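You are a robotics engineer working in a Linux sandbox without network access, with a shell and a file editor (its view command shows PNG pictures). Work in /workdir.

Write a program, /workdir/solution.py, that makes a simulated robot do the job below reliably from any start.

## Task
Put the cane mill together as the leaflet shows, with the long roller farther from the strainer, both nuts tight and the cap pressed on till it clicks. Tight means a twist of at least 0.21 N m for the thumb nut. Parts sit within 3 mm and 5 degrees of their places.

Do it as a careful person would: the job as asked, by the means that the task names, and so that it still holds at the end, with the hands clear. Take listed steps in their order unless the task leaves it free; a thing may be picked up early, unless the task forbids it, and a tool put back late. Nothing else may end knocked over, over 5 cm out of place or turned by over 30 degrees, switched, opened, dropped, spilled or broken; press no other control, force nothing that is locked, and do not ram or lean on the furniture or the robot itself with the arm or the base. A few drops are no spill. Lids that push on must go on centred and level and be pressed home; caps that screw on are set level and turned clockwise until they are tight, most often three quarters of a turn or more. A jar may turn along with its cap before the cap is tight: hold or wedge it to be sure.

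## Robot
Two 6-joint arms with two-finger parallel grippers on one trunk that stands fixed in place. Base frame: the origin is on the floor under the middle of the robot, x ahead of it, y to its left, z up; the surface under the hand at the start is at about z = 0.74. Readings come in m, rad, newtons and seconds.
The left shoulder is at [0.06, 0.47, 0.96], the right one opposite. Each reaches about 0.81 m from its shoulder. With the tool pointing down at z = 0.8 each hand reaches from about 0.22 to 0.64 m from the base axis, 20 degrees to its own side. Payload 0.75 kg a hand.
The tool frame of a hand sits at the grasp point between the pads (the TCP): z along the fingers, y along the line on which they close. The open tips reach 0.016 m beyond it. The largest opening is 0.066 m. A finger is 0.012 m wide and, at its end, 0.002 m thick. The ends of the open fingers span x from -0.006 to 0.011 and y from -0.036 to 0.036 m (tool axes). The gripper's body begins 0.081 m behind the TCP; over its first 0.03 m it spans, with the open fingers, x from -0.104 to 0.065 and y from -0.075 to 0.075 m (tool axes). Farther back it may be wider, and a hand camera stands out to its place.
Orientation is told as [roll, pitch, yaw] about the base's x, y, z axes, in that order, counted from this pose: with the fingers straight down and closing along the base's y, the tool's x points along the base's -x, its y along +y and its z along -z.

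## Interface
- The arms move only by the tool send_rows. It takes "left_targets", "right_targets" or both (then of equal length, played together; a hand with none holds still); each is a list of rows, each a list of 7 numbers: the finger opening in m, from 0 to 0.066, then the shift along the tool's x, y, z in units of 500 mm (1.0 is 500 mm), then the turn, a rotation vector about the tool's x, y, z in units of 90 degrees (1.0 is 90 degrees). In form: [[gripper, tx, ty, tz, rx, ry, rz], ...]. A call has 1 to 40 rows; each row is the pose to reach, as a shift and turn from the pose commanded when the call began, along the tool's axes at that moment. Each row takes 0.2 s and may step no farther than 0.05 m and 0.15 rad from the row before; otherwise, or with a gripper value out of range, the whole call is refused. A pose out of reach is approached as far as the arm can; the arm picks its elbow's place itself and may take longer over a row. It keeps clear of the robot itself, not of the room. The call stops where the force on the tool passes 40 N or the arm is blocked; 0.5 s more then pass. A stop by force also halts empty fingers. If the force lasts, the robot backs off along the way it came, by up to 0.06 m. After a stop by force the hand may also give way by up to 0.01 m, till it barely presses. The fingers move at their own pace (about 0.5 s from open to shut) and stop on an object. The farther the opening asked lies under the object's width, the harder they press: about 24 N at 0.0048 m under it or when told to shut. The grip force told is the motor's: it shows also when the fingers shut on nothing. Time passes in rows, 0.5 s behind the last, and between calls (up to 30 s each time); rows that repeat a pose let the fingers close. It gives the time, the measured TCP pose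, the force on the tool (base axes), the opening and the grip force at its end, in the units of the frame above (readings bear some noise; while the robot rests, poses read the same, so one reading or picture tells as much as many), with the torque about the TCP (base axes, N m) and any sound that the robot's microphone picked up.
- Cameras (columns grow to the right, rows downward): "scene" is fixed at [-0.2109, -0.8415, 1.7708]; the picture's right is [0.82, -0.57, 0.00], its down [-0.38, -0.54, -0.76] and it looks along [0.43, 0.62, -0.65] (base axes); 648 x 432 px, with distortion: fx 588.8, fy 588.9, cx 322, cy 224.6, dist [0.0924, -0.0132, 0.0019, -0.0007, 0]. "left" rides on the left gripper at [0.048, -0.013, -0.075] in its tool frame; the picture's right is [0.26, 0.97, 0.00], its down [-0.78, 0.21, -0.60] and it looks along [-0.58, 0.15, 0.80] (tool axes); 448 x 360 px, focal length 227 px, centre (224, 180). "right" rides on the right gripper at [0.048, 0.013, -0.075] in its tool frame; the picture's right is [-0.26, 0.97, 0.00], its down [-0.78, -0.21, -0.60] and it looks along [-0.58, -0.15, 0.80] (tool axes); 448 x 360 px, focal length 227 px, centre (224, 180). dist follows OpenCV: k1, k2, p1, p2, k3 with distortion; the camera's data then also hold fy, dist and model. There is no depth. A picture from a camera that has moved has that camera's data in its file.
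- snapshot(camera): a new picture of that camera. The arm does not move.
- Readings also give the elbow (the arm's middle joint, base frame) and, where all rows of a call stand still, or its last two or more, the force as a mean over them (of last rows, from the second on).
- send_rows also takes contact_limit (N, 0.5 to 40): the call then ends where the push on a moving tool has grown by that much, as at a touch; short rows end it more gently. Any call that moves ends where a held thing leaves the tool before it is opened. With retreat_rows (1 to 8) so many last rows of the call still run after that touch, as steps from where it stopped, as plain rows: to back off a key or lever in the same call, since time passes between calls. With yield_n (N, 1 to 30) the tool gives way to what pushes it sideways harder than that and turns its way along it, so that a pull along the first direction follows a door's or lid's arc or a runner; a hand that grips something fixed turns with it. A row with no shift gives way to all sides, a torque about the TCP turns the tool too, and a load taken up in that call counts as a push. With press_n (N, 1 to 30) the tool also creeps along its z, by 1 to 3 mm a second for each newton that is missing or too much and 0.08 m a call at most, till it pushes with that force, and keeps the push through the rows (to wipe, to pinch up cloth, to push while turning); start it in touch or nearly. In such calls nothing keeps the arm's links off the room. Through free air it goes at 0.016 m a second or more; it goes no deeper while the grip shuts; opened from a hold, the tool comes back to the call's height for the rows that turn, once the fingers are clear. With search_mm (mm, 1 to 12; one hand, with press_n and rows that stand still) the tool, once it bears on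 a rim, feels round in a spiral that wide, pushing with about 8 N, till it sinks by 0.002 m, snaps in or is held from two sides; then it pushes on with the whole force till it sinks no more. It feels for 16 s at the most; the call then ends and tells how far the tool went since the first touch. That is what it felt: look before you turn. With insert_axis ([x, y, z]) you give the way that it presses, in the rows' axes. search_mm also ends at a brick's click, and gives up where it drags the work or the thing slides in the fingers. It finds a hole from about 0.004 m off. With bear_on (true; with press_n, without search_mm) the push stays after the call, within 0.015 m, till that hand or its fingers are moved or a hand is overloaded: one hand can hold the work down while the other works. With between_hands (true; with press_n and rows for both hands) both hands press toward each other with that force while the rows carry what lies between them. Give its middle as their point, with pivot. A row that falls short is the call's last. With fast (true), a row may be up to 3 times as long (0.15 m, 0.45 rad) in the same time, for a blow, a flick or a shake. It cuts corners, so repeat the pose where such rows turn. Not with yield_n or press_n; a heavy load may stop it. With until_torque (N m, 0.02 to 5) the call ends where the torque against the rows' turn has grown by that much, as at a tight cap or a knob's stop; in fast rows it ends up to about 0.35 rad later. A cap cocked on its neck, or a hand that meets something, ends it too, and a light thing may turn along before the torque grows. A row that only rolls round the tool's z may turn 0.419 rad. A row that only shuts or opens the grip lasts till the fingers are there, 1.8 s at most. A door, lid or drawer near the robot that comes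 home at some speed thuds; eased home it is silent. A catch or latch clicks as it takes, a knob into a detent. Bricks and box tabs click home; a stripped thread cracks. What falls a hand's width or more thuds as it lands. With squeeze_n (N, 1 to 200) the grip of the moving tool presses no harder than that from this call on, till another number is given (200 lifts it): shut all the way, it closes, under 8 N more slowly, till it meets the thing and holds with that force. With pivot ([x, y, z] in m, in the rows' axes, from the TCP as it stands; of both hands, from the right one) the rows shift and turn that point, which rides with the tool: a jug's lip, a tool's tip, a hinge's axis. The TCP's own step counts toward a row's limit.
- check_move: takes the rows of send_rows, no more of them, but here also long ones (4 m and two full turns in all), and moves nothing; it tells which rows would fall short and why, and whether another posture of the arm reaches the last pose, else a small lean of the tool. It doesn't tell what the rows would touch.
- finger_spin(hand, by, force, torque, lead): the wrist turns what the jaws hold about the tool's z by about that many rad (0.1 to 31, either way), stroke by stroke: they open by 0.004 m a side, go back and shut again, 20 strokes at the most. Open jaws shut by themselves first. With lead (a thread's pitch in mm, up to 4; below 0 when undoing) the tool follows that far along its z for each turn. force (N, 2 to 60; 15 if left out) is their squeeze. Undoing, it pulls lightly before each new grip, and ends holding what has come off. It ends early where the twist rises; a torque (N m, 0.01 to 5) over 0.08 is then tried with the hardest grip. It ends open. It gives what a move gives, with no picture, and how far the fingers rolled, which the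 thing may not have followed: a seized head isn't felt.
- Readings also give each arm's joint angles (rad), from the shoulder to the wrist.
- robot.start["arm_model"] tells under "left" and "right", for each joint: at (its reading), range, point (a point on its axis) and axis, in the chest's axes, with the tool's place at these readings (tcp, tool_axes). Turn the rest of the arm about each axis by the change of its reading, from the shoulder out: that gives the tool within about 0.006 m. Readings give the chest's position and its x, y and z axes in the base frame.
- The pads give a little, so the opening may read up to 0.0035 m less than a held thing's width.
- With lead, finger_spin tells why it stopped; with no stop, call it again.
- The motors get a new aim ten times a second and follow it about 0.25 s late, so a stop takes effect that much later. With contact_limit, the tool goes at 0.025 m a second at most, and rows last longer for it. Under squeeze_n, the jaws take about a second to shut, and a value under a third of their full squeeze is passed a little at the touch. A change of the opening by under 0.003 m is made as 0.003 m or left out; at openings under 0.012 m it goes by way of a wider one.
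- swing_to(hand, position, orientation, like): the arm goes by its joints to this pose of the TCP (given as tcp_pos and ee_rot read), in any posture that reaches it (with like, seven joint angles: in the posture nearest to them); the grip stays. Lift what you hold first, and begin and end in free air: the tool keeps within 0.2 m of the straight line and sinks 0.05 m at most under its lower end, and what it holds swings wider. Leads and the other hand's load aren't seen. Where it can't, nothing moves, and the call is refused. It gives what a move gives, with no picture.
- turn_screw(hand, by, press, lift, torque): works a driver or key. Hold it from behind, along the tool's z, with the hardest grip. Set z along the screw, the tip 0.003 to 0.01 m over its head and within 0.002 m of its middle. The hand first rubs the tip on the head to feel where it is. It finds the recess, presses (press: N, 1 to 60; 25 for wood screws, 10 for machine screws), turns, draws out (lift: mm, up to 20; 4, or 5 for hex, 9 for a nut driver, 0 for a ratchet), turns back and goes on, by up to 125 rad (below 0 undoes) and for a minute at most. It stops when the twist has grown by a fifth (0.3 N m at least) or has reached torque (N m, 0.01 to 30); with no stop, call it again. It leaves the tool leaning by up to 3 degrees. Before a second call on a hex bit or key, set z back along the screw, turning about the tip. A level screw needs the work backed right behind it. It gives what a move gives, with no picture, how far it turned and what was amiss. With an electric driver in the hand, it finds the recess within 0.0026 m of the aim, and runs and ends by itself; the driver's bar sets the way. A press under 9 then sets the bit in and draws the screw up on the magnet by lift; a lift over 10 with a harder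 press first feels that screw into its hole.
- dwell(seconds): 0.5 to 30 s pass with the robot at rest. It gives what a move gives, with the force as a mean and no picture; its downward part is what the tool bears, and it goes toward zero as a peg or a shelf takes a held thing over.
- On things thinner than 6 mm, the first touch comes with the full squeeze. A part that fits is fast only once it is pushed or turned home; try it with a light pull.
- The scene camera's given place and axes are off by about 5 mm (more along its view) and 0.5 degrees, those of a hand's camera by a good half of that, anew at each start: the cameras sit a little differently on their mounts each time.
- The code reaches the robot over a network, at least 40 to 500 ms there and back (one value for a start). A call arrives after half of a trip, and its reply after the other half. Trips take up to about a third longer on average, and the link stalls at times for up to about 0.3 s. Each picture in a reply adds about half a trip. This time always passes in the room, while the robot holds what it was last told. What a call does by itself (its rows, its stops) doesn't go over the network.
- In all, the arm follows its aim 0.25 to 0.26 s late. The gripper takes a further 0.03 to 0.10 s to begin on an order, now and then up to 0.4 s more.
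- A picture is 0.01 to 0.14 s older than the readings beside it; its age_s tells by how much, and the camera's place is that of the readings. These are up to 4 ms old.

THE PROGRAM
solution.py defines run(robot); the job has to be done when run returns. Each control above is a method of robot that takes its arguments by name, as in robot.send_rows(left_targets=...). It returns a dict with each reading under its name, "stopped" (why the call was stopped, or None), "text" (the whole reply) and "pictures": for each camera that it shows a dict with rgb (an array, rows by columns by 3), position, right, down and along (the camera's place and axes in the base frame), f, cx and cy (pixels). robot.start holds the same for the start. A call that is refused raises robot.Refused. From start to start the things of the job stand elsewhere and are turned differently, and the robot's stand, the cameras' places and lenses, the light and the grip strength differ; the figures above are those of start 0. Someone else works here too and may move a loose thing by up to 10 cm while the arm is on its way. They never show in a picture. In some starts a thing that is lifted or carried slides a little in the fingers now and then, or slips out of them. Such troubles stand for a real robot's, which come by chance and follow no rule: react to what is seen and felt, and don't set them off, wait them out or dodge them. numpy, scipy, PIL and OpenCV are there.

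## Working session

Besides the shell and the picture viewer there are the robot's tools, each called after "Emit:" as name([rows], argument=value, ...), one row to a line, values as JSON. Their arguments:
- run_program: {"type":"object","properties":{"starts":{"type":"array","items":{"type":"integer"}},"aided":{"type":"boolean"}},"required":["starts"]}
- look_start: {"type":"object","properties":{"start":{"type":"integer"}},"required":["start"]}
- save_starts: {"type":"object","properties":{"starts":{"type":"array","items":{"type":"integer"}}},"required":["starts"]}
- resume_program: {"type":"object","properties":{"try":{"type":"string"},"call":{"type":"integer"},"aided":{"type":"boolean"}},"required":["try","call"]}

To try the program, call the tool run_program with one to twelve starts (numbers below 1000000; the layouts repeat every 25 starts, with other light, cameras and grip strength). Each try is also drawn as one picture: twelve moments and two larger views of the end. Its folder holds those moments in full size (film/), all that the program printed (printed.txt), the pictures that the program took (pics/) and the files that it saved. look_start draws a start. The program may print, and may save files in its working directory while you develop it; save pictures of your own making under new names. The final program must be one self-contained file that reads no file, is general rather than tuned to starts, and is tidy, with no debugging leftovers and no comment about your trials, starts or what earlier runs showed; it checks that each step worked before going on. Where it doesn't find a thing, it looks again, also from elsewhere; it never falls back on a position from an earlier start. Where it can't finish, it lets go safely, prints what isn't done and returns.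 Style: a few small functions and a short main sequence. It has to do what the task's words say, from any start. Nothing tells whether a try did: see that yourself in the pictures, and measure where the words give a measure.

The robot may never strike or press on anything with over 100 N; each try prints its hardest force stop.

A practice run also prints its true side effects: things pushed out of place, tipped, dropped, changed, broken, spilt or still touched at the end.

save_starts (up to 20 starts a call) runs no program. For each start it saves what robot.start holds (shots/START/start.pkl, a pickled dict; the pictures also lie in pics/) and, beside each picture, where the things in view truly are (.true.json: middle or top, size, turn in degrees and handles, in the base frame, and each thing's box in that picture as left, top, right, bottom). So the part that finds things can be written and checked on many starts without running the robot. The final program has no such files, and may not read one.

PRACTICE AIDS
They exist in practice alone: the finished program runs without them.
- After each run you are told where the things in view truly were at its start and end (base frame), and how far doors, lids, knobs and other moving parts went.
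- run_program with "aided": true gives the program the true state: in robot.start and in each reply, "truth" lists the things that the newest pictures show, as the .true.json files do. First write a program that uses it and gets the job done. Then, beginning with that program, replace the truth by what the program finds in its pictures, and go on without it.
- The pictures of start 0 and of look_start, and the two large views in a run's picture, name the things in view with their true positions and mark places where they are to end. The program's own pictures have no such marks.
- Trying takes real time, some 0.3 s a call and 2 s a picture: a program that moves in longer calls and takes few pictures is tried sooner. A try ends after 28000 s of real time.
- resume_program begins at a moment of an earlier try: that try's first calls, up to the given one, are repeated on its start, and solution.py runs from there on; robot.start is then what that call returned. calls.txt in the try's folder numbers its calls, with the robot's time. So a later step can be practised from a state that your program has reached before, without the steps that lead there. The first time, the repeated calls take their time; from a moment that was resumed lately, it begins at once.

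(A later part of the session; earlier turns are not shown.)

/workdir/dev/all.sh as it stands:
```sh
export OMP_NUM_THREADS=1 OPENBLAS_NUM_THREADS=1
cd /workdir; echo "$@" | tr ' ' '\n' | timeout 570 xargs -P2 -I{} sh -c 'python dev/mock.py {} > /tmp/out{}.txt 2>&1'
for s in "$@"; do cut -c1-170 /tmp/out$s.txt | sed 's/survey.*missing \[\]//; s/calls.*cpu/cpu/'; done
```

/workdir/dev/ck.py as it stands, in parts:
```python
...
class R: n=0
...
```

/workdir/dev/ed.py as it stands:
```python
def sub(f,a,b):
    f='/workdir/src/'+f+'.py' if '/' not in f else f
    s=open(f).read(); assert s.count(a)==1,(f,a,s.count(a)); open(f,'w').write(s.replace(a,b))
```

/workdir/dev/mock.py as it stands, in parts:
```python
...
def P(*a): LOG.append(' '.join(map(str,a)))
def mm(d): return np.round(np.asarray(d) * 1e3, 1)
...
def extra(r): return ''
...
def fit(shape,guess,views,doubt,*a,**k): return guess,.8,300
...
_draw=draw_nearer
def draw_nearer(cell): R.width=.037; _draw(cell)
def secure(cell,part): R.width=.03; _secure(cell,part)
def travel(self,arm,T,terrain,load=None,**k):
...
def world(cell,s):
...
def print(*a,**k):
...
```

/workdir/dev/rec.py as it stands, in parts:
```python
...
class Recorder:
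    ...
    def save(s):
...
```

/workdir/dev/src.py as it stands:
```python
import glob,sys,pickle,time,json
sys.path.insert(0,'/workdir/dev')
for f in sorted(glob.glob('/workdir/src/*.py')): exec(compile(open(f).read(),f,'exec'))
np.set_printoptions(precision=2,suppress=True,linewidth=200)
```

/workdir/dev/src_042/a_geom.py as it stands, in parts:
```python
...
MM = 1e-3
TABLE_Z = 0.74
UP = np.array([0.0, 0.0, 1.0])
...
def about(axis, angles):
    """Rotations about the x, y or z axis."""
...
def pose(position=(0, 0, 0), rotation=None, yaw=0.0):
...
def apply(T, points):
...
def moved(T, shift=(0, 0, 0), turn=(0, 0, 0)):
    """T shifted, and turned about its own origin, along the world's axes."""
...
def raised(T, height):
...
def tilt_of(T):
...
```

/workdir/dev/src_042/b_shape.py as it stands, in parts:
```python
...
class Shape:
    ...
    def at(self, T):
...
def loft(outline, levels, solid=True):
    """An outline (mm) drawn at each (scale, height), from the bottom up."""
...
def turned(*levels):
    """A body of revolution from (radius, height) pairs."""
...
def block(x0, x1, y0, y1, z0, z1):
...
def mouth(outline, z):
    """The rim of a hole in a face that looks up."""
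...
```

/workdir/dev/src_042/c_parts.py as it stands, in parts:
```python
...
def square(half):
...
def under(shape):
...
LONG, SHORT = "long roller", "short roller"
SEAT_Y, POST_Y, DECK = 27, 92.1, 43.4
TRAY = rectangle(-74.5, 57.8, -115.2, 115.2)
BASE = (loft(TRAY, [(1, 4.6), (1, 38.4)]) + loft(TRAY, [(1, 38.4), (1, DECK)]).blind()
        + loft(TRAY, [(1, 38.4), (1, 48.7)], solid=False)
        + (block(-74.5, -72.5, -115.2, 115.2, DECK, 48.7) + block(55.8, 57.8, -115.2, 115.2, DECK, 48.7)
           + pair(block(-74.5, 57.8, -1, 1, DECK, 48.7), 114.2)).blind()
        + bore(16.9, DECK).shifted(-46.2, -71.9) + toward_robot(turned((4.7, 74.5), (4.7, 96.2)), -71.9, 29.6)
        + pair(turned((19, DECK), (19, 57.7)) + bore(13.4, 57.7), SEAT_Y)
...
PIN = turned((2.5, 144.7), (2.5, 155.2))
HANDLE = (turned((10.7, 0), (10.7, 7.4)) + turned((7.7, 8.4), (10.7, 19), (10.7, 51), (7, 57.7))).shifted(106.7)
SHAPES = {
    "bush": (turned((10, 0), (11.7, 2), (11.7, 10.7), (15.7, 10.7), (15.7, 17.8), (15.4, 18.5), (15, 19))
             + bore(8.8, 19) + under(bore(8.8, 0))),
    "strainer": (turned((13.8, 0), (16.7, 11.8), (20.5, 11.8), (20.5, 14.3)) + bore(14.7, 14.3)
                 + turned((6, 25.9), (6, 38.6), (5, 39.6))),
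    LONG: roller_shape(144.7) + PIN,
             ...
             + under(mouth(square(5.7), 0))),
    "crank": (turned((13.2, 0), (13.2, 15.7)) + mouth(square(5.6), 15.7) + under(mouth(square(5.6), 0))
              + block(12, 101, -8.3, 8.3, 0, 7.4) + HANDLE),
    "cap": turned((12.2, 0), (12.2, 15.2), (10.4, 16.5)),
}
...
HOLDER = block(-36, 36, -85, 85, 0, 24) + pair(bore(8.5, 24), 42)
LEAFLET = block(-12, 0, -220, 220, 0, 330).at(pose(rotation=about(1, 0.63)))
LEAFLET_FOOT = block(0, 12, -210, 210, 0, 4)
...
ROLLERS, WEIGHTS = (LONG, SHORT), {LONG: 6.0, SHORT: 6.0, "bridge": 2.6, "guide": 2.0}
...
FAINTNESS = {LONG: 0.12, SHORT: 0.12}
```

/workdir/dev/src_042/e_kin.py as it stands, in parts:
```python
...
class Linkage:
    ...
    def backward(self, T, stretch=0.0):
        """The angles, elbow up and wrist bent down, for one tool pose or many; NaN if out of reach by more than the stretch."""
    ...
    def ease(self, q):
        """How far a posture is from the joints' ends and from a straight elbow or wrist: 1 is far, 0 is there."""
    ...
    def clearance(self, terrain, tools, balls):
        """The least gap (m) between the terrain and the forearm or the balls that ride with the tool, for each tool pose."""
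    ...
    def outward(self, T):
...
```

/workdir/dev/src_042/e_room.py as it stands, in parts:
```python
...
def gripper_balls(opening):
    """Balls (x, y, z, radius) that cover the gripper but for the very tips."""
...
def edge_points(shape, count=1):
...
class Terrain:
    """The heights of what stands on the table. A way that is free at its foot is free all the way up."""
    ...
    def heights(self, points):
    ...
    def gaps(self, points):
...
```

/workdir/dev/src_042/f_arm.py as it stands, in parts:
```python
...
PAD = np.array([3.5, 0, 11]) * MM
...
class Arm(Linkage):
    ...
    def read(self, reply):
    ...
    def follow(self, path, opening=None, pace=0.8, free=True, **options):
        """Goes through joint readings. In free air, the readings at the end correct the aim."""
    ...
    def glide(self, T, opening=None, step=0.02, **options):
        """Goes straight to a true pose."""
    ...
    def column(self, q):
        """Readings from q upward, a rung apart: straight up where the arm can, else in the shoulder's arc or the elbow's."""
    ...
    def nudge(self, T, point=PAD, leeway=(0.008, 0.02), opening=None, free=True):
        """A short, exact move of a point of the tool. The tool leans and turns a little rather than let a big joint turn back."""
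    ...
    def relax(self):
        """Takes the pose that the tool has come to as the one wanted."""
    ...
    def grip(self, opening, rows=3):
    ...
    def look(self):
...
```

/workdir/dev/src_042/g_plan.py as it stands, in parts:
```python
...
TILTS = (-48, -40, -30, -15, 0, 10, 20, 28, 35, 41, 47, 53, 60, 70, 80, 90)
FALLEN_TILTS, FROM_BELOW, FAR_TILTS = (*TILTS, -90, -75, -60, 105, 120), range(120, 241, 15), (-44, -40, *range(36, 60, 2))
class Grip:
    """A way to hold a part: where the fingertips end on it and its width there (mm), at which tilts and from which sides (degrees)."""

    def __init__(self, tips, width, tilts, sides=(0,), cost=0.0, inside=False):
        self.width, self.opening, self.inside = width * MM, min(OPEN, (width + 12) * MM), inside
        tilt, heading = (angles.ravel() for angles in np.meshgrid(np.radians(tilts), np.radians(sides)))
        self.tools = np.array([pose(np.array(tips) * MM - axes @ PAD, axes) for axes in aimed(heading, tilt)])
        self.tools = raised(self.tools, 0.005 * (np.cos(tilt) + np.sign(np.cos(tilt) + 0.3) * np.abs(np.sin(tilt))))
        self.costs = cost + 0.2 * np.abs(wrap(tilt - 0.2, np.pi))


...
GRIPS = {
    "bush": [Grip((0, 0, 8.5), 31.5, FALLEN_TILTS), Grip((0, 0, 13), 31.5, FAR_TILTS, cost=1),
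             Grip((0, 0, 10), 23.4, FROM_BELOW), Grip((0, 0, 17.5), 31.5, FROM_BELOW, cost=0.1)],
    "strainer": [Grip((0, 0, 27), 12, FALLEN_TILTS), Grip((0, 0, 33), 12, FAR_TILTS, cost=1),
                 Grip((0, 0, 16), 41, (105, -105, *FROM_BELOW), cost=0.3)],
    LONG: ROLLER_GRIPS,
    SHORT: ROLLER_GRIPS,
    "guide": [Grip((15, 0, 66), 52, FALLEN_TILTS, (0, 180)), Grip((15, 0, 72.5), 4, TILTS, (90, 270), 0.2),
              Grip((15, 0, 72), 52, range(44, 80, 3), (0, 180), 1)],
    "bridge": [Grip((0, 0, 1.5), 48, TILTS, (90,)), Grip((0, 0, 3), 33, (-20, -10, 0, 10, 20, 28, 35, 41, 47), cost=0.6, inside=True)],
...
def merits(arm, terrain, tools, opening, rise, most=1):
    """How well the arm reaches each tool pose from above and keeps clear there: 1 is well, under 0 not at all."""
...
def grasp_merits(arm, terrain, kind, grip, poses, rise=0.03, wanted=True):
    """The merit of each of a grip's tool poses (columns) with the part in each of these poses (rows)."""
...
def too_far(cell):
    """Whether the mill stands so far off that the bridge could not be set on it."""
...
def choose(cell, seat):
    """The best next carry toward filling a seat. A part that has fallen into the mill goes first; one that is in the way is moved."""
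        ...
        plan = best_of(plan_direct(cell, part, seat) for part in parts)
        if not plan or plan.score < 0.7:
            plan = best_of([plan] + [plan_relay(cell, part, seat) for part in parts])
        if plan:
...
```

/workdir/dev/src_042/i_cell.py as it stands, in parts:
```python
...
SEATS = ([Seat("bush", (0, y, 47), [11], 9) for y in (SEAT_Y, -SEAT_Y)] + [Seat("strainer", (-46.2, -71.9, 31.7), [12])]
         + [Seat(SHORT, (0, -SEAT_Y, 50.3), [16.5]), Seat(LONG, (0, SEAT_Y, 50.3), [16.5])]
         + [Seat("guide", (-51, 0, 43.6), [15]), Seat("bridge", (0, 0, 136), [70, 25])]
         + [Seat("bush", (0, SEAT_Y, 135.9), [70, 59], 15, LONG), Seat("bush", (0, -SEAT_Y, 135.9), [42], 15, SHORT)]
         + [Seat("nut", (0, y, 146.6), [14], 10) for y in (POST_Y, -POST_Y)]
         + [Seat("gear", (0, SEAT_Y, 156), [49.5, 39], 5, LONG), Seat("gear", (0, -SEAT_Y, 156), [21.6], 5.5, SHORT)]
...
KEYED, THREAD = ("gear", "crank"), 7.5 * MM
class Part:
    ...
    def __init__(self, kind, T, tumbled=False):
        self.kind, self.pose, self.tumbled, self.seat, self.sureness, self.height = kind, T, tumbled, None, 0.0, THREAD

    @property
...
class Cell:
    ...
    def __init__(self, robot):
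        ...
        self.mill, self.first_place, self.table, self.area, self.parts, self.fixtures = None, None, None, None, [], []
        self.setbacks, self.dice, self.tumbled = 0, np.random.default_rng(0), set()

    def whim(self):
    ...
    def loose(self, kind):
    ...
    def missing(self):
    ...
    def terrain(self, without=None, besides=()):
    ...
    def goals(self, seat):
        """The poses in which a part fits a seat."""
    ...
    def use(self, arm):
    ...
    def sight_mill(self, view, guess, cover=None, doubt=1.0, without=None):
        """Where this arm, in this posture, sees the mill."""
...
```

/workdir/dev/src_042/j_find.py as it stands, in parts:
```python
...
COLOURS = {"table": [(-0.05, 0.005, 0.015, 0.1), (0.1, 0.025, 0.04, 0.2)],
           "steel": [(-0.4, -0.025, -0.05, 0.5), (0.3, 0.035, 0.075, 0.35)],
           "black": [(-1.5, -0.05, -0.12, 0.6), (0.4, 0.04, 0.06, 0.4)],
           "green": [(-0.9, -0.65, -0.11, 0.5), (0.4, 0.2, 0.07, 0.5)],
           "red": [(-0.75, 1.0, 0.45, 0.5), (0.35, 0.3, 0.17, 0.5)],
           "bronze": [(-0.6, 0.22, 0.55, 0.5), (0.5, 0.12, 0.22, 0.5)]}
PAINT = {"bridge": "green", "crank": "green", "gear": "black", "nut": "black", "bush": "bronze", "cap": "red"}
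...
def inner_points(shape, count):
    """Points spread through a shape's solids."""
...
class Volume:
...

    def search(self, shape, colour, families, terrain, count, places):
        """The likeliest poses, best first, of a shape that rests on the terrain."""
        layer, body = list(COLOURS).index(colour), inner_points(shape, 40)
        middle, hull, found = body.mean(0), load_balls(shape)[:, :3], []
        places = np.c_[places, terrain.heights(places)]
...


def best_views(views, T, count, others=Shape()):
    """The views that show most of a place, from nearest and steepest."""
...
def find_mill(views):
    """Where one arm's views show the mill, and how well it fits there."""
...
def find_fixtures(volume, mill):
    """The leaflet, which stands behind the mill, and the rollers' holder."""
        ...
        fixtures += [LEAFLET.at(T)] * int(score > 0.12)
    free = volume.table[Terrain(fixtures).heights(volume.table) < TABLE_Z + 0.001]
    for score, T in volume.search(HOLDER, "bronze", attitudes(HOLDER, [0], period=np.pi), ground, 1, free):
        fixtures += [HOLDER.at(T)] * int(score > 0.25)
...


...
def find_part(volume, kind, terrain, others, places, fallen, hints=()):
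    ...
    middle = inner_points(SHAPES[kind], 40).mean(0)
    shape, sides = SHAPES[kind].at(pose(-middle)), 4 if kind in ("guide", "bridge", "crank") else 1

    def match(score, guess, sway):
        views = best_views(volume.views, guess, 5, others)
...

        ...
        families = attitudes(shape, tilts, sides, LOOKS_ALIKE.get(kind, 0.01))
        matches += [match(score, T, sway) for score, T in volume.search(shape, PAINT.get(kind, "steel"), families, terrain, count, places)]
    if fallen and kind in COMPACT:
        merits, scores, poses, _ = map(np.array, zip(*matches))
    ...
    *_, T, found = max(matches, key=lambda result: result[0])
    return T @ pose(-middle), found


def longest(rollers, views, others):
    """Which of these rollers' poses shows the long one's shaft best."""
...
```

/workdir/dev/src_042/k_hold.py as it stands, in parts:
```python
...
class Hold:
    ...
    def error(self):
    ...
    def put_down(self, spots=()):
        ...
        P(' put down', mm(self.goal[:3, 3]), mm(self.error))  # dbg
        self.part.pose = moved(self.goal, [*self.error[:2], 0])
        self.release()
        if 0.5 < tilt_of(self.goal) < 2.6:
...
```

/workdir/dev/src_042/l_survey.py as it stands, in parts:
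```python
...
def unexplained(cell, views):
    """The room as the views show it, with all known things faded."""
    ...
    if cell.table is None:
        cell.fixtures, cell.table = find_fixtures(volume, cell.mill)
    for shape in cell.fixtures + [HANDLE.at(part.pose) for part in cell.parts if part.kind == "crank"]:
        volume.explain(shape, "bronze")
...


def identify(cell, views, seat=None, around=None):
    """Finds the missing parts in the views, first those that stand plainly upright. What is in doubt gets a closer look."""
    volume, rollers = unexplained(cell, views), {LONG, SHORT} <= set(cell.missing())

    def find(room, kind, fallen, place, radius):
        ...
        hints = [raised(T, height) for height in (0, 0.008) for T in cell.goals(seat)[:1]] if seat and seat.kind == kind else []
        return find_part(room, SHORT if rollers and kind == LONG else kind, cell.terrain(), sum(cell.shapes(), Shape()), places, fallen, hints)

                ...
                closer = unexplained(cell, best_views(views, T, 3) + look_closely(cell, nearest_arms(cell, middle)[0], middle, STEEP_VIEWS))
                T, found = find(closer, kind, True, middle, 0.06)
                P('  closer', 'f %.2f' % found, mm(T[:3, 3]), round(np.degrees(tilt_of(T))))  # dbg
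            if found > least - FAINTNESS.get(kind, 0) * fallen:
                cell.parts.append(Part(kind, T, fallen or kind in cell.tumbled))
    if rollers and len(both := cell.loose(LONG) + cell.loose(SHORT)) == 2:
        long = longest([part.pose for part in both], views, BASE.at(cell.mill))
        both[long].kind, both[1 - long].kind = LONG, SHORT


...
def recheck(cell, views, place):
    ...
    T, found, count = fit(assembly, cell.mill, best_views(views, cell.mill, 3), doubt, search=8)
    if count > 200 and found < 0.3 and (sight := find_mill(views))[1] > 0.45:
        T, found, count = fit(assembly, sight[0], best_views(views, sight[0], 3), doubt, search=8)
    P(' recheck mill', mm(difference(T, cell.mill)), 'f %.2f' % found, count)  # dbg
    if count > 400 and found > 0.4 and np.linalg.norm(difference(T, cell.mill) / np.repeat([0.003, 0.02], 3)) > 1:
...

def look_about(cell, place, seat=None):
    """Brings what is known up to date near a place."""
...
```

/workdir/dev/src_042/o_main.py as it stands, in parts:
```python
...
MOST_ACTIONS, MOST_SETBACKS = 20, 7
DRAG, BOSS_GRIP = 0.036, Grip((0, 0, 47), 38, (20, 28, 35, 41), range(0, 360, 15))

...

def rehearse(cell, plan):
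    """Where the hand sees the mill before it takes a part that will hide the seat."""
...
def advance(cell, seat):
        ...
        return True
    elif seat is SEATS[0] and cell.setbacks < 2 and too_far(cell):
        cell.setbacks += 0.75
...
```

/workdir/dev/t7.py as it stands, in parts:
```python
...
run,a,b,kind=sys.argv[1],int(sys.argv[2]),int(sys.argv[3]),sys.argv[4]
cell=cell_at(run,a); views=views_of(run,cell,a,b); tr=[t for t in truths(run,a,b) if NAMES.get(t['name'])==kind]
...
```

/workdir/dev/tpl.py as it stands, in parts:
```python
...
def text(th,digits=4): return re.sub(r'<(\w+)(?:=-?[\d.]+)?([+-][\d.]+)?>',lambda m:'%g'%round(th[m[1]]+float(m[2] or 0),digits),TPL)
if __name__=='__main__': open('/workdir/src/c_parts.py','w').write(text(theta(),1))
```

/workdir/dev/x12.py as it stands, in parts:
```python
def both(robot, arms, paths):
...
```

View /workdir/v/a.png

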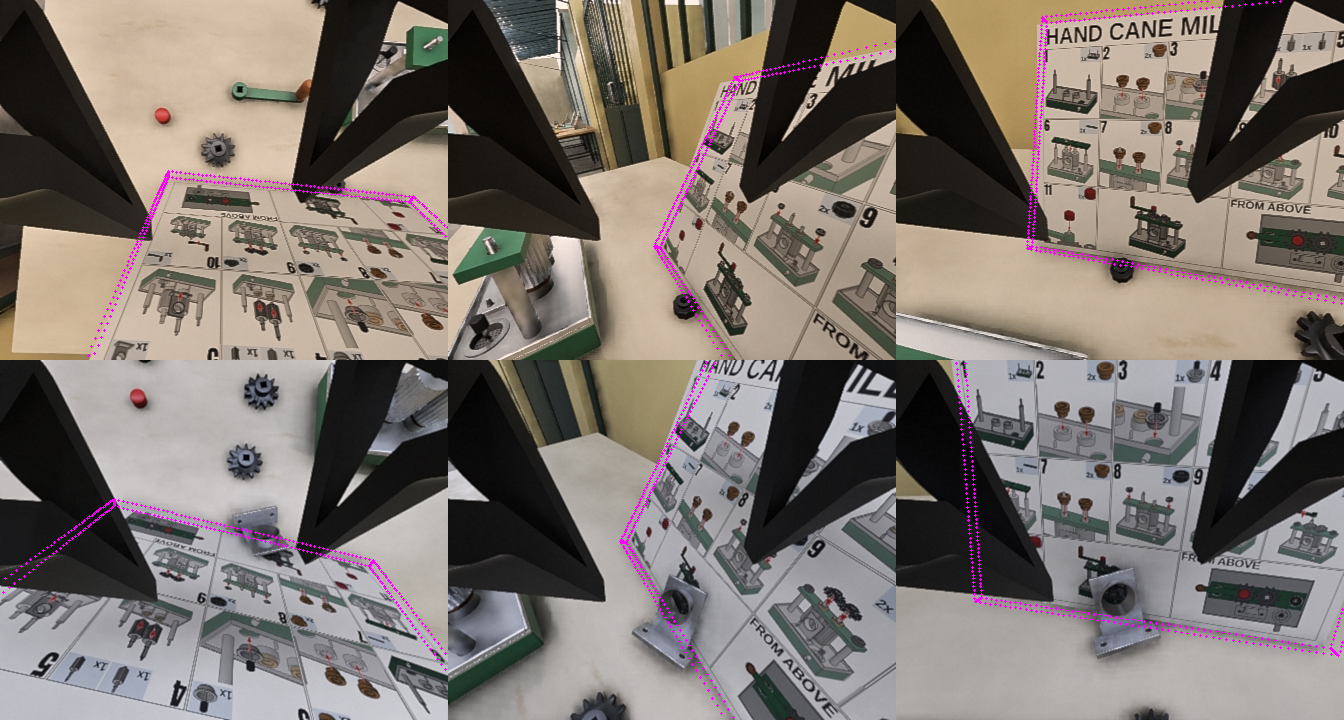

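```bash
cd /workdir; python - <<'E'
import sys; sys.path.insert(0,'dev')
from ed import sub
sub('src/c_parts.py', "LEAFLET = block(-12, 0,", "LEAFLET = block(-4, 0,")
sub('src/c_parts.py', """HANDLE = (turned""", """CRANK_ARM = turned((13.2, 0), (13.2, 15.7)) + mouth(square(5.6), 15.7) + under(mouth(square(5.6), 0)) + block(12, 101, -8.3, 8.3, 0, 7.4)
HANDLE = (turned""")
sub('src/c_parts.py', """    "crank": (turned((13.2, 0), (13.2, 15.7)) + mouth(square(5.6), 15.7) + under(mouth(square(5.6), 0))
              + block(12, 101, -8.3, 8.3, 0, 7.4) + HANDLE),
""", """    "crank": CRANK_ARM + HANDLE,
""")
sub('src/j_find.py', """    def search(self, shape, colour, families, terrain, count, places):
        \"\"\"The likeliest poses, best first, of a shape that rests on the terrain.\"\"\"
        layer, body = list(COLOURS).index(colour), inner_points(shape, 40)
""", """    def search(self, shape, colour, families, terrain, count, places, painted=None):
        \"\"\"The likeliest poses, best first, of a shape that rests on the terrain. It has the colour all over or in a painted part.\"\"\"
        layer, body = list(COLOURS).index(colour), inner_points(painted or shape, 40)
""")
sub('src/j_find.py', """        matches += [match(score, T, sway) for score, T in volume.search(shape, PAINT.get(kind, "steel"), families, terrain, count, places)]
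""", """        matches += [match(score, T, sway) for score, T in volume.search(shape, PAINT.get(kind, "steel"), families, terrain, count, places, painted)]
""")
sub('src/j_find.py', """    shape, sides = SHAPES[kind].at(pose(-middle)), 4 if kind in ("guide", "bridge", "crank") else 1
""", """    shape, sides = SHAPES[kind].at(pose(-middle)), 4 if kind in ("guide", "bridge", "crank") else 1
    painted = CRANK_ARM.at(pose(-middle)) if kind == "crank" else None
""")
sub('src/j_find.py', """    return T @ pose(-middle), found
""", """    flip = about(0, np.pi * (kind == "bridge" and T[2, 2] < 0))
    return T @ pose(rotation=flip) @ pose(-middle), found
""")
sub('src/l_survey.py', """    volume, rollers = unexplained(cell, views), {LONG, SHORT} <= set(cell.missing())
""", """    volume = unexplained(cell, views)
    cell.rollers_told &= not set(ROLLERS) <= set(cell.missing())
""")
sub('src/l_survey.py', "SHORT if rollers and kind == LONG else kind,", "SHORT if kind == LONG and not cell.rollers_told else kind,")
sub('src/l_survey.py', """    if rollers and len(both := cell.loose(LONG) + cell.loose(SHORT)) == 2:
        long = longest([part.pose for part in both], views, BASE.at(cell.mill))
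        both[long].kind, both[1 - long].kind = LONG, SHORT
""", """    if not cell.rollers_told and len(both := cell.loose(LONG) + cell.loose(SHORT)) == 2:
        long = longest([part.pose for part in both], views, BASE.at(cell.mill))
        both[long].kind, both[1 - long].kind, cell.rollers_told = LONG, SHORT, True
""")
sub('src/l_survey.py', """                T, found = find(closer, kind, True, middle, 0.06)
""", """                T, found, before = *find(closer, kind, True, middle, 0.06), found
                found = max(found, before * (np.linalg.norm(edge_points(SHAPES[kind].at(T)).mean(0) - middle) < 0.008))
""")
sub('src/l_survey.py', "if found > least - FAINTNESS.get(kind, 0) * fallen:", "if found > least - max(FAINTNESS.get(kind, 0), min(0.03 * cell.setbacks, 0.09)) * fallen:")
sub('src/i_cell.py', """        self.setbacks, self.dice, self.tumbled = 0, np.random.default_rng(0), set()
""", """        self.setbacks, self.dice, self.tumbled, self.rollers_told = 0, np.random.default_rng(0), set(), False
""")
sub('src/i_cell.py', """        self.kind, self.pose, self.tumbled, self.seat, self.sureness, self.height = kind, T, tumbled, None, 0.0, THREAD
""", """        self.kind, self.pose, self.tumbled, self.seat = kind, T, tumbled, None
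        self.sureness, self.height, self.stopovers = 0.0, THREAD, 0
""")
sub('src/k_hold.py', """        self.part.pose = moved(self.goal, [*self.error[:2], 0])
""", """        self.part.pose, self.part.stopovers = moved(self.goal, [*self.error[:2], 0]), self.part.stopovers + 1
""")
sub('src/g_plan.py', "if not plan or plan.score < 0.7:", "if not plan or plan.score < 0.7 * 0.5 ** plan.part.stopovers:")
sub('src/g_plan.py', """              Grip((15, 0, 72), 52, range(44, 80, 3), (0, 180), 1)],""", """              Grip((15, 0, 72), 52, range(44, 80, 3), (0, 180), 1), Grip((3, 0, 49), 40.4, range(30, 121, 6), cost=0.8)],""")
E
grep -n "class Shape" -A22 src/b_shape.py | head -40; cat dev/ck.py
```

```text
3:class Shape:
4-    """Edges, each with the normals of the two faces that meet there, and convex solids."""
5-    PLANES = 14
6-
7-    def __init__(self, edges=None, solids=None):
8-        self.edges = np.zeros((0, 4, 3)) if edges is None else edges
9-        self.solids = np.zeros((0, self.PLANES, 4)) if solids is None else solids
10-
11-    def __add__(self, other):
12-        return Shape(np.r_[self.edges, other.edges], np.r_[self.solids, other.solids])
13-
14-    def at(self, T):
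15-        edges = self.edges @ T[:3, :3].T
16-        edges[:, :2] += T[:3, 3]
17-        return Shape(edges, self.solids @ inverse(T))
18-
19-    def shifted(self, x=0, y=0, z=0):
20-        return self.at(pose(np.array([x, y, z]) * MM))
21-
22-    def blind(self):
23-        """The same solids without edges: they hide things but are not looked for."""
24-        return Shape(solids=self.solids)
25-
exec(open('/workdir/dev/src.py').read())
exec(open('/workdir/dev/rec.py').read().split('def run(')[0])
def P(*a): print(*a)
def note(*a): pass
def truth(*a): pass
class R: n=0
ROBOT=R()
def ck(run,n): return Undump(open(f'/workdir/runs/{run}/ck_{n}.pkl','rb')).load()['cell']
```

```bash
cd /workdir; cat >> dev/ck.py <<'E'
_ck=ck
def ck(run,n):
    c=_ck(run,n)
    if int(run[:3])<=42 and c.fixtures and len(c.fixtures[0].edges)==len(LEAFLET.edges):
        old=block(-12,0,-220,220,0,330).at(pose(rotation=about(1,.63))); A,B=edge_points(old),edge_points(c.fixtures[0]); R=Rotation.align_vectors(B-B.mean(0),A-A.mean(0))[0].as_matrix()
        c.fixtures[0]=LEAFLET.at(pose(B.mean(0)-R@A.mean(0),R))
    return c
E
echo "Part.stopovers=0; Cell.rollers_told=True" >> dev/rec.py; tail -30 dev/rec.py | cut -c1-220
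python dev/t7.py 042_start100 1007 1023 crank 0.448 -0.448 | head -7;  cp v/a.png v/b.png;  python dev/t7.py 042_start103 947 963 nut 0.684 -0.171 | head -6; cp v/a.png v/c.png; python dev/t7.py 042_start118 538 554 guide 0.655 -0.305 | head -7;  python -c "
from PIL import Image; import numpy as np
a=[np.array(Image.open('v/%s.png'%n).convert('RGB')) for n in 'bca']; Image.fromarray(np.vstack(a)).resize((1000,600)).save('v/a.png')"
```

```text
            if 'left_tcp_pos' in r: s.last = r
            return r
        return call
    def save(s):
        open('first.txt', 'w').write(str(s.first))
        pickle.dump(s.log, open('log.pkl', 'wb')); pickle.dump(s.views, open('views.pkl', 'wb'))
class Dump(pickle.Pickler):
    def persistent_id(s, o):
        if isinstance(o, Recorder): return ('robot',)
        if isinstance(o, type) and globals().get(o.__name__) is o: return ('class', o.__name__)
        if isinstance(o, Grip): return next(('grip', k, g.index(o)) for k, g in GRIPS.items() if o in g)
        if isinstance(o, Seat): return ('seat', SEATS.index(o))
class Undump(pickle.Unpickler):
    def persistent_load(s, p): return ROBOT if p[0] == 'robot' else globals()[p[1]] if p[0] == 'class' else SEATS[p[1]] if p[0] == 'seat' else GRIPS[p[1]][p[2]]
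def checkpoint(label, **state):
    Dump(open(f'ck_{ROBOT.n}.pkl', 'wb')).dump(state); P('#ck', label)
def resumed():
    if 'arm_model' in ROBOT.start and ROBOT.start.get('time_s', 1) == 0: return None
    d, n, *at = open('/workdir/dev/resume.txt').read().split(); ROBOT.first = int(at[0] if at else n)
    return Undump(open(f'/workdir/runs/{d}/ck_{n}.pkl', 'rb')).load()
def P(*a): print(ROBOT.n, *a, file=open('dbg.txt', 'a'))
def extra(r): return [l for l in r['text'].split('\n') if not l.startswith(('left_', 'right_', 'left joints', 'right joints', 'truth', 'chest', 'time', 'stops so'))] or ''
def mm(d): return np.round(np.asarray(d) * 1e3, 1)
def run(robot):
    global ROBOT
    ROBOT = r = Recorder(robot); t = time.time(); c = time.process_time()
    try: experiment(r)
    except Exception: print(traceback.format_exc()[-500:]); P(traceback.format_exc())
    r.save(); print('calls', r.n, 'real s', round(time.time() - t), 'cpu', round(time.process_time() - c))
Part.stopovers=0; Cell.rollers_told=True
6 [([0.448, -0.448, 0.753], 88, -27.0)]
[]
3.411191463470459
0.48 f 0.67 [ 446.6 -452.7  753.1] 88 -117
0.33 f 0.49 [ 451.8 -457.9  757. ] 70 -116
0.33 f 0.51 [ 469.8 -408.   755.5] 108 64
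0.31 f 0.50 [ 446.4 -452.   754.5] 89 -117
6 [([0.684, -0.171, 0.748], 180, -130.0), ([0.52, 0.042, 0.895], 0, -114.0)]
[('nut', array([515.6,  47.6, 886.6]), True)]
6.8422932624816895
0.51 f 0.70 [ 682.2 -162.9  748.8] 179 30
0.51 f 0.69 [ 682.2 -162.9  748.8] 179 0
0.49 f 0.68 [ 682.2 -162.8  748.9] 178 9
6 [([0.664, -0.303, 0.781], 36, -73.0)]
[]
6.818098306655884
0.24 f 0.41 [830.1 -74.3 789.6] 18 -42
0.22 f 0.39 [838.3 -83.4 777.7] 169 149
0.22 f 0.33 [820.1 -77.8 781.2] 0 164
0.22 f 0.38 [ 548.2 -146.4  782.4] 162 173
```

View /workdir/v/a.png

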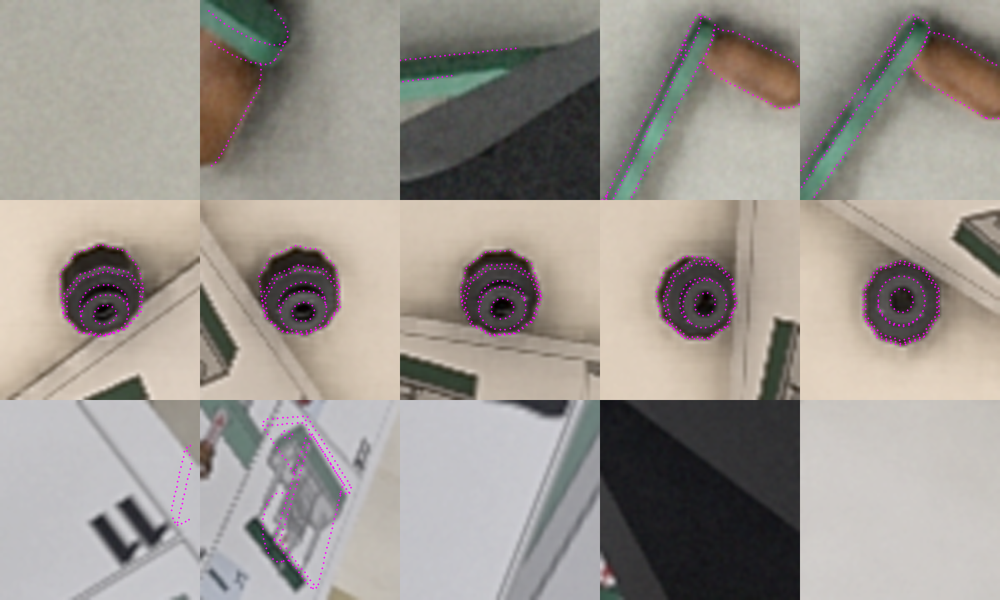

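```bash
cd /workdir; python - <<'E'
import sys; sys.path.insert(0,'dev')
from ed import sub
sub('src/j_find.py', """    free = volume.table[Terrain(fixtures).heights(volume.table) < TABLE_Z + 0.001]
""", """    free = volume.table[Terrain(fixtures).heights(volume.table) < TABLE_Z + 0.035]
""")
sub('src/l_survey.py', """        cell.fixtures, cell.table = find_fixtures(volume, cell.mill)
""", """        cell.fixtures, free = find_fixtures(volume, cell.mill)
        cell.table = free[np.min([np.linalg.norm(free - arm.shoulder[:2], axis=1) for arm in cell.arms], 0) < 0.82]
""")
sub('dev/ck.py', """    return c
""", """        g=np.stack(np.meshgrid(np.arange(.13,.85,.003),np.arange(-.66,.66,.003)),-1).reshape(-1,2)
        from scipy.spatial import cKDTree
        c.table=g[(cKDTree(c.table).query(g)[0]<.001)|((cKDTree(c.table).query(g)[0]<.04)&(g[:,0]>.6)&(Terrain(c.fixtures[:1]).heights(g)<.775))]
        c.table=c.table[np.min([np.linalg.norm(c.table-a.shoulder[:2],axis=1) for a in c.arms],0)<.82]
    return c
""")
E
python dev/t7.py 042_start118 538 554 guide 0.655 -0.305 | head -7; python dev/t7.py 042_start118 476 492 guide 0.655 -0.305 | head -7;
```

```text
6 [([0.664, -0.303, 0.781], 36, -73.0)]
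[]
7.2991416454315186
0.28 f 0.49 [ 662.1 -301.1  784. ] 37 17
0.24 f 0.41 [ 667.  -299.7  768.8] 61 17
0.23 f 0.40 [ 545.5 -164.8  784.2] 157 -175
0.22 f 0.38 [ 548.2 -146.4  782.4] 162 173
5 [([0.664, -0.303, 0.781], 36, -73.0)]
[('guide', array([ 581. , -226.4,  740. ]), False)]
7.581530570983887
0.23 f 0.40 [ 676.5 -417.1  798.6] 164 180
0.20 f 0.34 [ 667.8 -296.7  775.3] 60 18
0.20 f 0.34 [ 666.8 -395.6  840.5] 60 162
0.18 f 0.27 [ 637.  -301.8  777.8] 1 134
```

```bash
cd /workdir; python - <<'E'
import sys,re; sys.path.insert(0,'dev')
from ed import sub
s=open('src/o_main.py').read()
a=s.index('DRAG, BOSS_GRIP'); b=s.index('def rehearse')
s=s[:a]+'''DRAG, POST_GRIP = 0.034, Grip((0, 0, 58), 17.8, (35, 41, 47, 53), range(0, 360, 15))


def dragged(mill, post, shift):
    """Where the mill slides and turns to when one of its posts is pulled along."""
    lever = mill[:3, :3] @ post[:3, 3]
    return moved(mill, 0.6 * shift, 0.4 * np.cross(lever, shift) / (lever @ lever))


def draw_nearer(cell):
    """Pulls the bare mill by a post a little toward the shoulder on whose side there is more room."""
    terrain, neighbours, choices = cell.terrain(), Terrain(cell.fixtures + [part.shape for part in cell.parts]), []
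    for arm in cell.arms:
        post = pose([0, np.sign(arm.shoulder[1]) * POST_Y * MM, 0])
        way, tools = -arm.outward(cell.mill @ post), post @ POST_GRIP.tools @ pose(0.008 * UP)
        room = neighbours.gaps(apply(dragged(cell.mill, post, DRAG * way), edge_points(loft(TRAY, [(1, 15), (1, 20)]), 30))).min()
        scores = merits(arm, terrain, cell.mill @ tools, 0.04, 0.06, 0.6) - 0.5 * (cell.mill @ tools)[:, :3, 2] @ way
        choices.append((scores.max() + 60 * min(room, 0.015), arm, tools[scores.argmax()], post, way))
    _, arm, tool, post, way = max(choices, key=lambda choice: choice[0])
    P('===== DRAG', arm.side, mm(way), 'score %.2f' % _, round(180 - np.degrees(tilt_of(tool))))  # dbg
    cell.use(arm)
    cell.travel(arm, raised(cell.mill @ tool, 0.06), terrain)
    grasp = cell.sight_mill(arm.look(), cell.mill) @ tool
    arm.glide(raised(grasp, 0.012), 0.04)
    arm.nudge(grasp)
    arm.grip(0, 4)
    start, pull, done = arm.tool, 0.0, 0.0
    while DRAG - done > 0.004 and pull < done + 0.035 and arm.width > 0.014:
        pull += min(DRAG - done, 0.008)
        arm.glide(moved(start, pull * way), step=0.002, free=False)
        done = (apply(arm.tool, PAD) - apply(start, PAD)) @ way
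        P('  pull', mm(pull), mm(apply(arm.tool, PAD) - apply(start, PAD)), mm(arm.width), extra(arm.reply))  # dbg
    cell.mill = dragged(cell.mill, post, done * way)
    arm.relax()
    arm.grip(0.04)
    arm.follow(arm.column(arm.q)[1:4])
    look_about(cell, cell.mill[:3, 3])


'''+s[b:]
open('src/o_main.py','w').write(s)
sub('src/o_main.py', "elif seat is SEATS[0] and cell.setbacks < 2 and too_far(cell):", "elif seat is SEATS[0] and cell.setbacks < 3 and np.linalg.norm(cell.mill[:3, 3] - cell.first_place) < 0.022 and too_far(cell):")
sub('src/l_survey.py', """    if count > 200 and found < 0.3 and (sight := find_mill(views))[1] > 0.45:
        T, found, count = fit(assembly, sight[0], best_views(views, sight[0], 3), doubt, search=8)
""", """    if count > 200 and found < 0.5 and (sight := find_mill(views))[1] > 0.45:
        anew = fit(assembly, sight[0], best_views(views, sight[0], 3), doubt, search=8)
        T, found, count = anew if anew[1] > found + 0.05 else (T, found, count)
""")
sub('dev/mock.py','R.width=.037; _draw','R.width=.017; _draw')
E
cat dev/all.sh; sh dev/all.sh 19 20 18 11
```

```text
export OMP_NUM_THREADS=1 OPENBLAS_NUM_THREADS=1
cd /workdir; echo "$@" | tr ' ' '\n' | timeout 570 xargs -P2 -I{} sh -c 'python dev/mock.py {} > /tmp/out{}.txt 2>&1'
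for s in "$@"; do cut -c1-170 /tmp/out$s.txt | sed 's/survey.*missing \[\]//; s/calls.*cpu/cpu/'; done
## 19  sim 2108 cpu 79 MB 319
   ===== DRAG right [-806.2 -591.6    0. ] score 1.87 53
   ===== short roller left RELAY score 0.62 w 15.6 from [680.9  85.5 739.6] tilts [53, 53] t 245
   ===== bridge left RELAY score 0.68 w 48.0 from [528.9 245.2 740.8] tilts [0, 0] t 774
   !! limit [ 0.6  0.7  0.7 -0.1  2.2 -0.2] @crank right seat sco
## 20  sim 1917 cpu 50 MB 258
   ===== guide left RELAY score 0.00 w 52.0 from [664.  76. 740.] tilts [60, 60] t 235
   ===== guide left RELAY score 0.71 w 52.0 from [631.8 451.3 740. ] tilts [0, 0] t 614
## 18  sim 2108 cpu 94 MB 261
   ===== short roller left RELAY score 0.54 w 47.5 from [583.7 100.8 762.4] tilts [32, 30] t 242
   ===== guide right RELAY score 0.80 w 4.0 from [ 587.  -178.8  741. ] tilts [20, 20] t 456
   ===== bridge left RELAY score 0.00 w 48.0 from [397.  279.3 742.1] tilts [0, 0] t 686
   ===== bridge right RELAY score 0.68 w 33.0 from [356.2  85.  740. ] tilts [28, 28] t 806
## 11  sim 2161 cpu 122 MB 263
   ===== short roller right RELAY score 0.73 w 15.6 from [657.7 -39.3 739.8] tilts [53, 53] t 440
   ===== long roller left RELAY score 0.59 w 47.5 from [554.9 110.5 752.6] tilts [46, 15] t 240
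   ===== bridge left RELAY score 0.79 w 48.0 from [486.3 312.6 740.2] tilts [0, 0] t 700
   ===== bush left RELAY score 0.92 w 31.5 from [382.  195.6 737.4] tilts [10, 10] t 997
   ===== nut left RELAY score 0.91 w 30.0 from [409.9 310.3 738.7] tilts [10, 10] t 1584
```

```bash
cd /workdir; python - <<'E'
import sys,re; sys.path.insert(0,'dev')
from ed import sub
sub('src/g_plan.py', '''    """A way to hold a part: where the fingertips end on it and its width there (mm), at which tilts and from which sides (degrees)."""

    def __init__(self, tips, width, tilts, sides=(0,), cost=0.0, inside=False):''', '''    """A way to hold a part: where the fingertips end on it and its width there (mm), at which tilts and from which sides (degrees).

    On a thin thing the fingers reach past that place by the depth (mm).
    """

    def __init__(self, tips, width, tilts, sides=(0,), cost=0.0, depth=0, inside=False):''')
sub('src/g_plan.py', "np.abs(np.sin(tilt))))\n", "np.abs(np.sin(tilt)))) @ pose(depth * MM * UP)\n")
sub('src/g_plan.py', """[Grip((15, 0, 66), 52, FALLEN_TILTS, (0, 180)), Grip((15, 0, 72.5), 4, TILTS, (90, 270), 0.2),
              Grip((15, 0, 72), 52, range(44, 80, 3), (0, 180), 1), Grip((3, 0, 49), 40.4, range(30, 121, 6), cost=0.8)],""",
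"""[Grip((15, 0, 69), 52, FALLEN_TILTS, (0, 180), depth=4), Grip((15, 0, 72.5), 4, TILTS, (90, 270), 0.2),
              Grip((2, 0, 50), 40.4, range(30, 121, 5), cost=0.8)],""")
sub('src/o_main.py', "range(0, 360, 15))", "range(0, 360, 15), depth=8)")
sub('src/o_main.py', "post @ POST_GRIP.tools @ pose(0.008 * UP)", "post @ POST_GRIP.tools")
E
cat > dev/t14.py <<'E'
exec(open('/workdir/dev/mock.py').read().split("if __name__")[0])
import builtins; print=builtins.print
cell=start(20); world(cell,20); g=cell.loose('guide')[0]; t=cell.terrain(g)
for dx in (0,.004,-.004):
  for arm in cell.arms[:1]:
    for grip in GRIPS['guide']:
        m=grasp_merits(arm,t,'guide',grip,moved(g.pose,[dx,0,0])[None])[0]; k=m.argmax(); T=g.pose@grip.tools[k]
        print(dx,arm.side,grip.width,round(m.max(),2),round(180-np.degrees(tilt_of(T))),'ease %.2f'%arm.ease(arm.backward(T)),'clear',mm(arm.clearance(t,T[None],gripper_balls(grip.opening))))
E
python dev/t14.py; python dev/top.py 20:guide >/dev/null 2>&1; cat dev/top.py | head -5 | cut -c1-200
```

```text
0 left 0.052000000000000005 -0.09 60 ease -0.09 clear [11.8]
0 left 0.004 -1.0 48 ease -1.00 clear [58.6]
0 left 0.0404 0.19 60 ease 0.20 clear [0.1]
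0.004 left 0.052000000000000005 -0.19 70 ease -0.07 clear [-4.6]
0.004 left 0.004 -1.0 48 ease -1.00 clear [58.6]
0.004 left 0.0404 -0.01 60 ease 0.20 clear [0.1]
-0.004 left 0.052000000000000005 0.06 60 ease -0.09 clear [11.8]
-0.004 left 0.004 -1.0 48 ease -1.00 clear [58.6]
-0.004 left 0.0404 0.25 55 ease 0.12 clear [8.4]
exec(open('/workdir/dev/mock.py').read().split("if __name__")[0])
exec(open('/workdir/dev/cal.py').read().split('def sheet')[1].split('def shapefit')[0].join(['def sheet','']))
def top(cell,label,marks=()):
    g=Terrain(cell.fixtures+cell.shapes()).ground; im=cv2.applyColorMap(np.clip((g-TABLE_Z)**.5*550,0,255).astype(np.uint8),cv2.COLORMAP_TURBO); im[g<TABLE_Z+.001]=255
    px=lambda p:(int((p[1]+.72)/.0015),int((p[0]-.05)/.0015))
```

View /workdir/v/a.png

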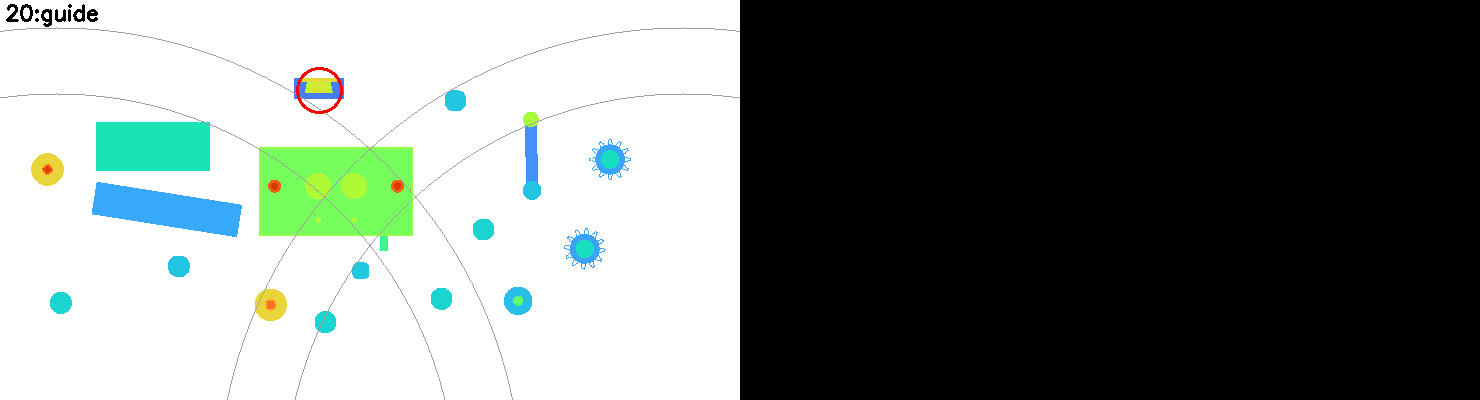

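```bash
cd /workdir; python - <<'E'
import sys,re; sys.path.insert(0,'dev')
from ed import sub
sub('src/g_plan.py', "Grip((2, 0, 50), 40.4, range(30, 121, 5), cost=0.8)", "Grip((0.5, 0, 51), 40.4, (30, 40, *range(46, 70, 2), 75, 90, 105, 120), cost=0.8)")
E
python dev/t14.py | grep 0404
cat > dev/t15.py <<'E'
exec(open('/workdir/dev/mock.py').read().split("if __name__")[0])
import builtins; print=builtins.print
from scipy.spatial import ConvexHull
def stable(kind):
    pts=edge_points(SHAPES[kind]); c=inner_points(SHAPES[kind],400).mean(0); H=ConvexHull(pts); out=[]
    for eq in H.equations:
        n=eq[:3]; h=-(eq[3]+n@c); foot=c+h*n
        if (H.equations[:,:3]@foot+H.equations[:,3]).max()<2e-5:
            key=(round(np.degrees(np.arccos(-n[2]))/6),0 if kind not in('guide','crank','bridge') else round(np.arctan2(abs(n[1]),n[0])*2)*(abs(n[2])<.99))
            if key not in [k for k,_ in out]: out.append((key,-n))
    return [u for _,u in out]
def lying(kind,up,xy,yaw):
    R=about(2,yaw)@Rotation.align_vectors([UP],[up])[0].as_matrix(); p=edge_points(SHAPES[kind])@R.T
    return pose([*(xy-(p.min(0)+p.max(0))[:2]/2),TABLE_Z-p[:,2].min()],R)
rng=np.random.default_rng(int(sys.argv[1]))
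for kind in sys.argv[3:]:
  kind={'long':LONG,'short':SHORT}.get(kind,kind)
  for up in stable(kind):
    if up[2]>.999 or (kind=='bridge' and up[2]<-.9): continue
    res=[]; t0=time.time()
    for rep in range(int(sys.argv[2])):
        s=int(rng.choice([0,1,2,3,4,5,11,12,18,21,24])); cell=start(s); world(cell,s); seat=[x for x in SEATS if x.kind==kind][-1]
        for x in SEATS[:SEATS.index(seat)]:
            p=cell.loose(x.kind)[0]; p.pose,p.seat=cell.goals(x)[0],x
        part=cell.loose(kind)[0]; t=cell.terrain(part); home=part.pose[:2,3]
        while True:
            xy=home+rng.uniform(0,1)*(cell.mill[:2,3]-home)+rng.normal(0,.06,2); T=lying(kind,up,xy,rng.uniform(0,7))
            if .22<xy[0]<.68 and t.heights(edge_points(SHAPES[kind].at(T),3)).max()<TABLE_Z+.001: break
        part.pose=T; way=''
        for n in range(5):
            try: plan=choose(cell,seat)
            except Setback: way+='X(%d:%d,%d)'%(s,*(1e3*(xy-cell.mill[:2,3]))); break
            way+='%s%d'%(plan.arm.side[0],min(9,plan.score*10))
            if plan.seat: break
            part.pose=plan.goal; part.stopovers+=1
        else: way+='LOOP'
        res.append(way)
    print(kind,np.round(up,1),' '.join(res),'%.0fs'%(time.time()-t0),flush=True)
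E
export OMP_NUM_THREADS=1 OPENBLAS_NUM_THREADS=1; (timeout 560 python dev/t15.py 1 6 crank guide bridge cap > /tmp/a1.txt 2>&1 &  timeout 560 python dev/t15.py 2 6 bush strainer nut gear > /tmp/a2.txt 2>&1; wait); cat /tmp/a1.txt /tmp/a2.txt | cut -c1-200
```

```text
0 left 0.0404 0.25 60 ease 0.25 clear [1.1]
0.004 left 0.0404 0.14 60 ease 0.25 clear [1.1]
-0.004 left 0.0404 0.35 58 ease 0.24 clear [4.8]
crank [-0.  1.  0.] r7 r7 r7 r7 r7 r7 1s
crank [ 0.3  0.2 -0.9] X(21:68,-129) X(0:-36,-342) X(5:67,-169) X(12:91,-146) X(0:-64,-277) X(2:-155,-83) 43s
crank [ 0.3  0.  -0.9] X(1:-132,-254) X(1:-57,-132) X(12:66,-137) X(18:-128,-349) X(24:-14,-177) X(2:-3,-318) 38s
crank [ 0.3  0.1 -0.9] X(18:-146,-239) X(3:9,-253) X(1:-61,-142) X(4:134,-369) X(0:-26,-183) X(5:-16,-278) 41s
guide [ 1.  -0.  -0.1] r6r9 r0l6l8 r0r6l8 l0l0l0l0l0LOOP X(12:176,57) X(12:132,48) 124s
guide [-0.   1.  -0.1] X(24:8,200) X(1:-159,190) X(24:-63,342) X(5:-190,41) X(12:113,133) X(24:-125,374) 26s
guide [-1. -0. -0.] l5l7 r4 l5l8 r3r4 r0r4r5 l0l5 132s
bridge [-0.  1. -0.] X(21:38,316) X(3:-55,169) X(2:-104,181) l9 l9 l9 17s
bridge [ 1. -0. -0.] X(2:-29,252) l6r9 l6l9 l6l9 l6r9 X(24:101,110) 75s
bridge [-1. -0. -0.] X(24:101,218) X(2:-108,216) l1l9 X(24:75,177) X(11:-24,240) l6l9 53s
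bush [0.6 0.6 0.4] r7 r9 r9 l9 r9 l8 2s
bush [0.5 0.5 0.6] r9 l9 r9 r9 r4 r9 7s
bush [-1.  -0.3 -0. ] l9 l9r9 r9 r6r9 r9 r9 14s
bush [-0.  0. -1.] r8r9 r8l9 l8l9 r7r9 r7r9 l8l9 45s
strainer [-0.1 -0.9  0.5] r9 X(24:137,-44) r9 l5 r5r9 r9 15s
strainer [-0.6  0.6 -0.5] X(11:93,52) X(24:134,-15) r8 X(3:146,7) r8r9 l3l9 27s
strainer [-0.  0. -1.] l8r9 r8r9 r8r9 l8r9 r6r9 l6l9 26s
nut [0.2 0.6 0.7] r9 l2l9 r9 r9 r9 r9 6s
nut [-0.8 -0.6 -0. ] X(0:197,-39) r9 r9 X(0:86,-57) r9 r9 20s
nut [-0.  0. -1.] r7r9 l4r9 r7r9 l4r9 l4r9 r4r9 40s
gear [-1.   0.3 -0. ] r9 r9 r9 r9 r5 X(11:153,130) 10s
gear [-0.  0. -1.] r5r7 r5l7 r0r0r6r9 X(11:149,56) r5l7 r5r7 60s
```

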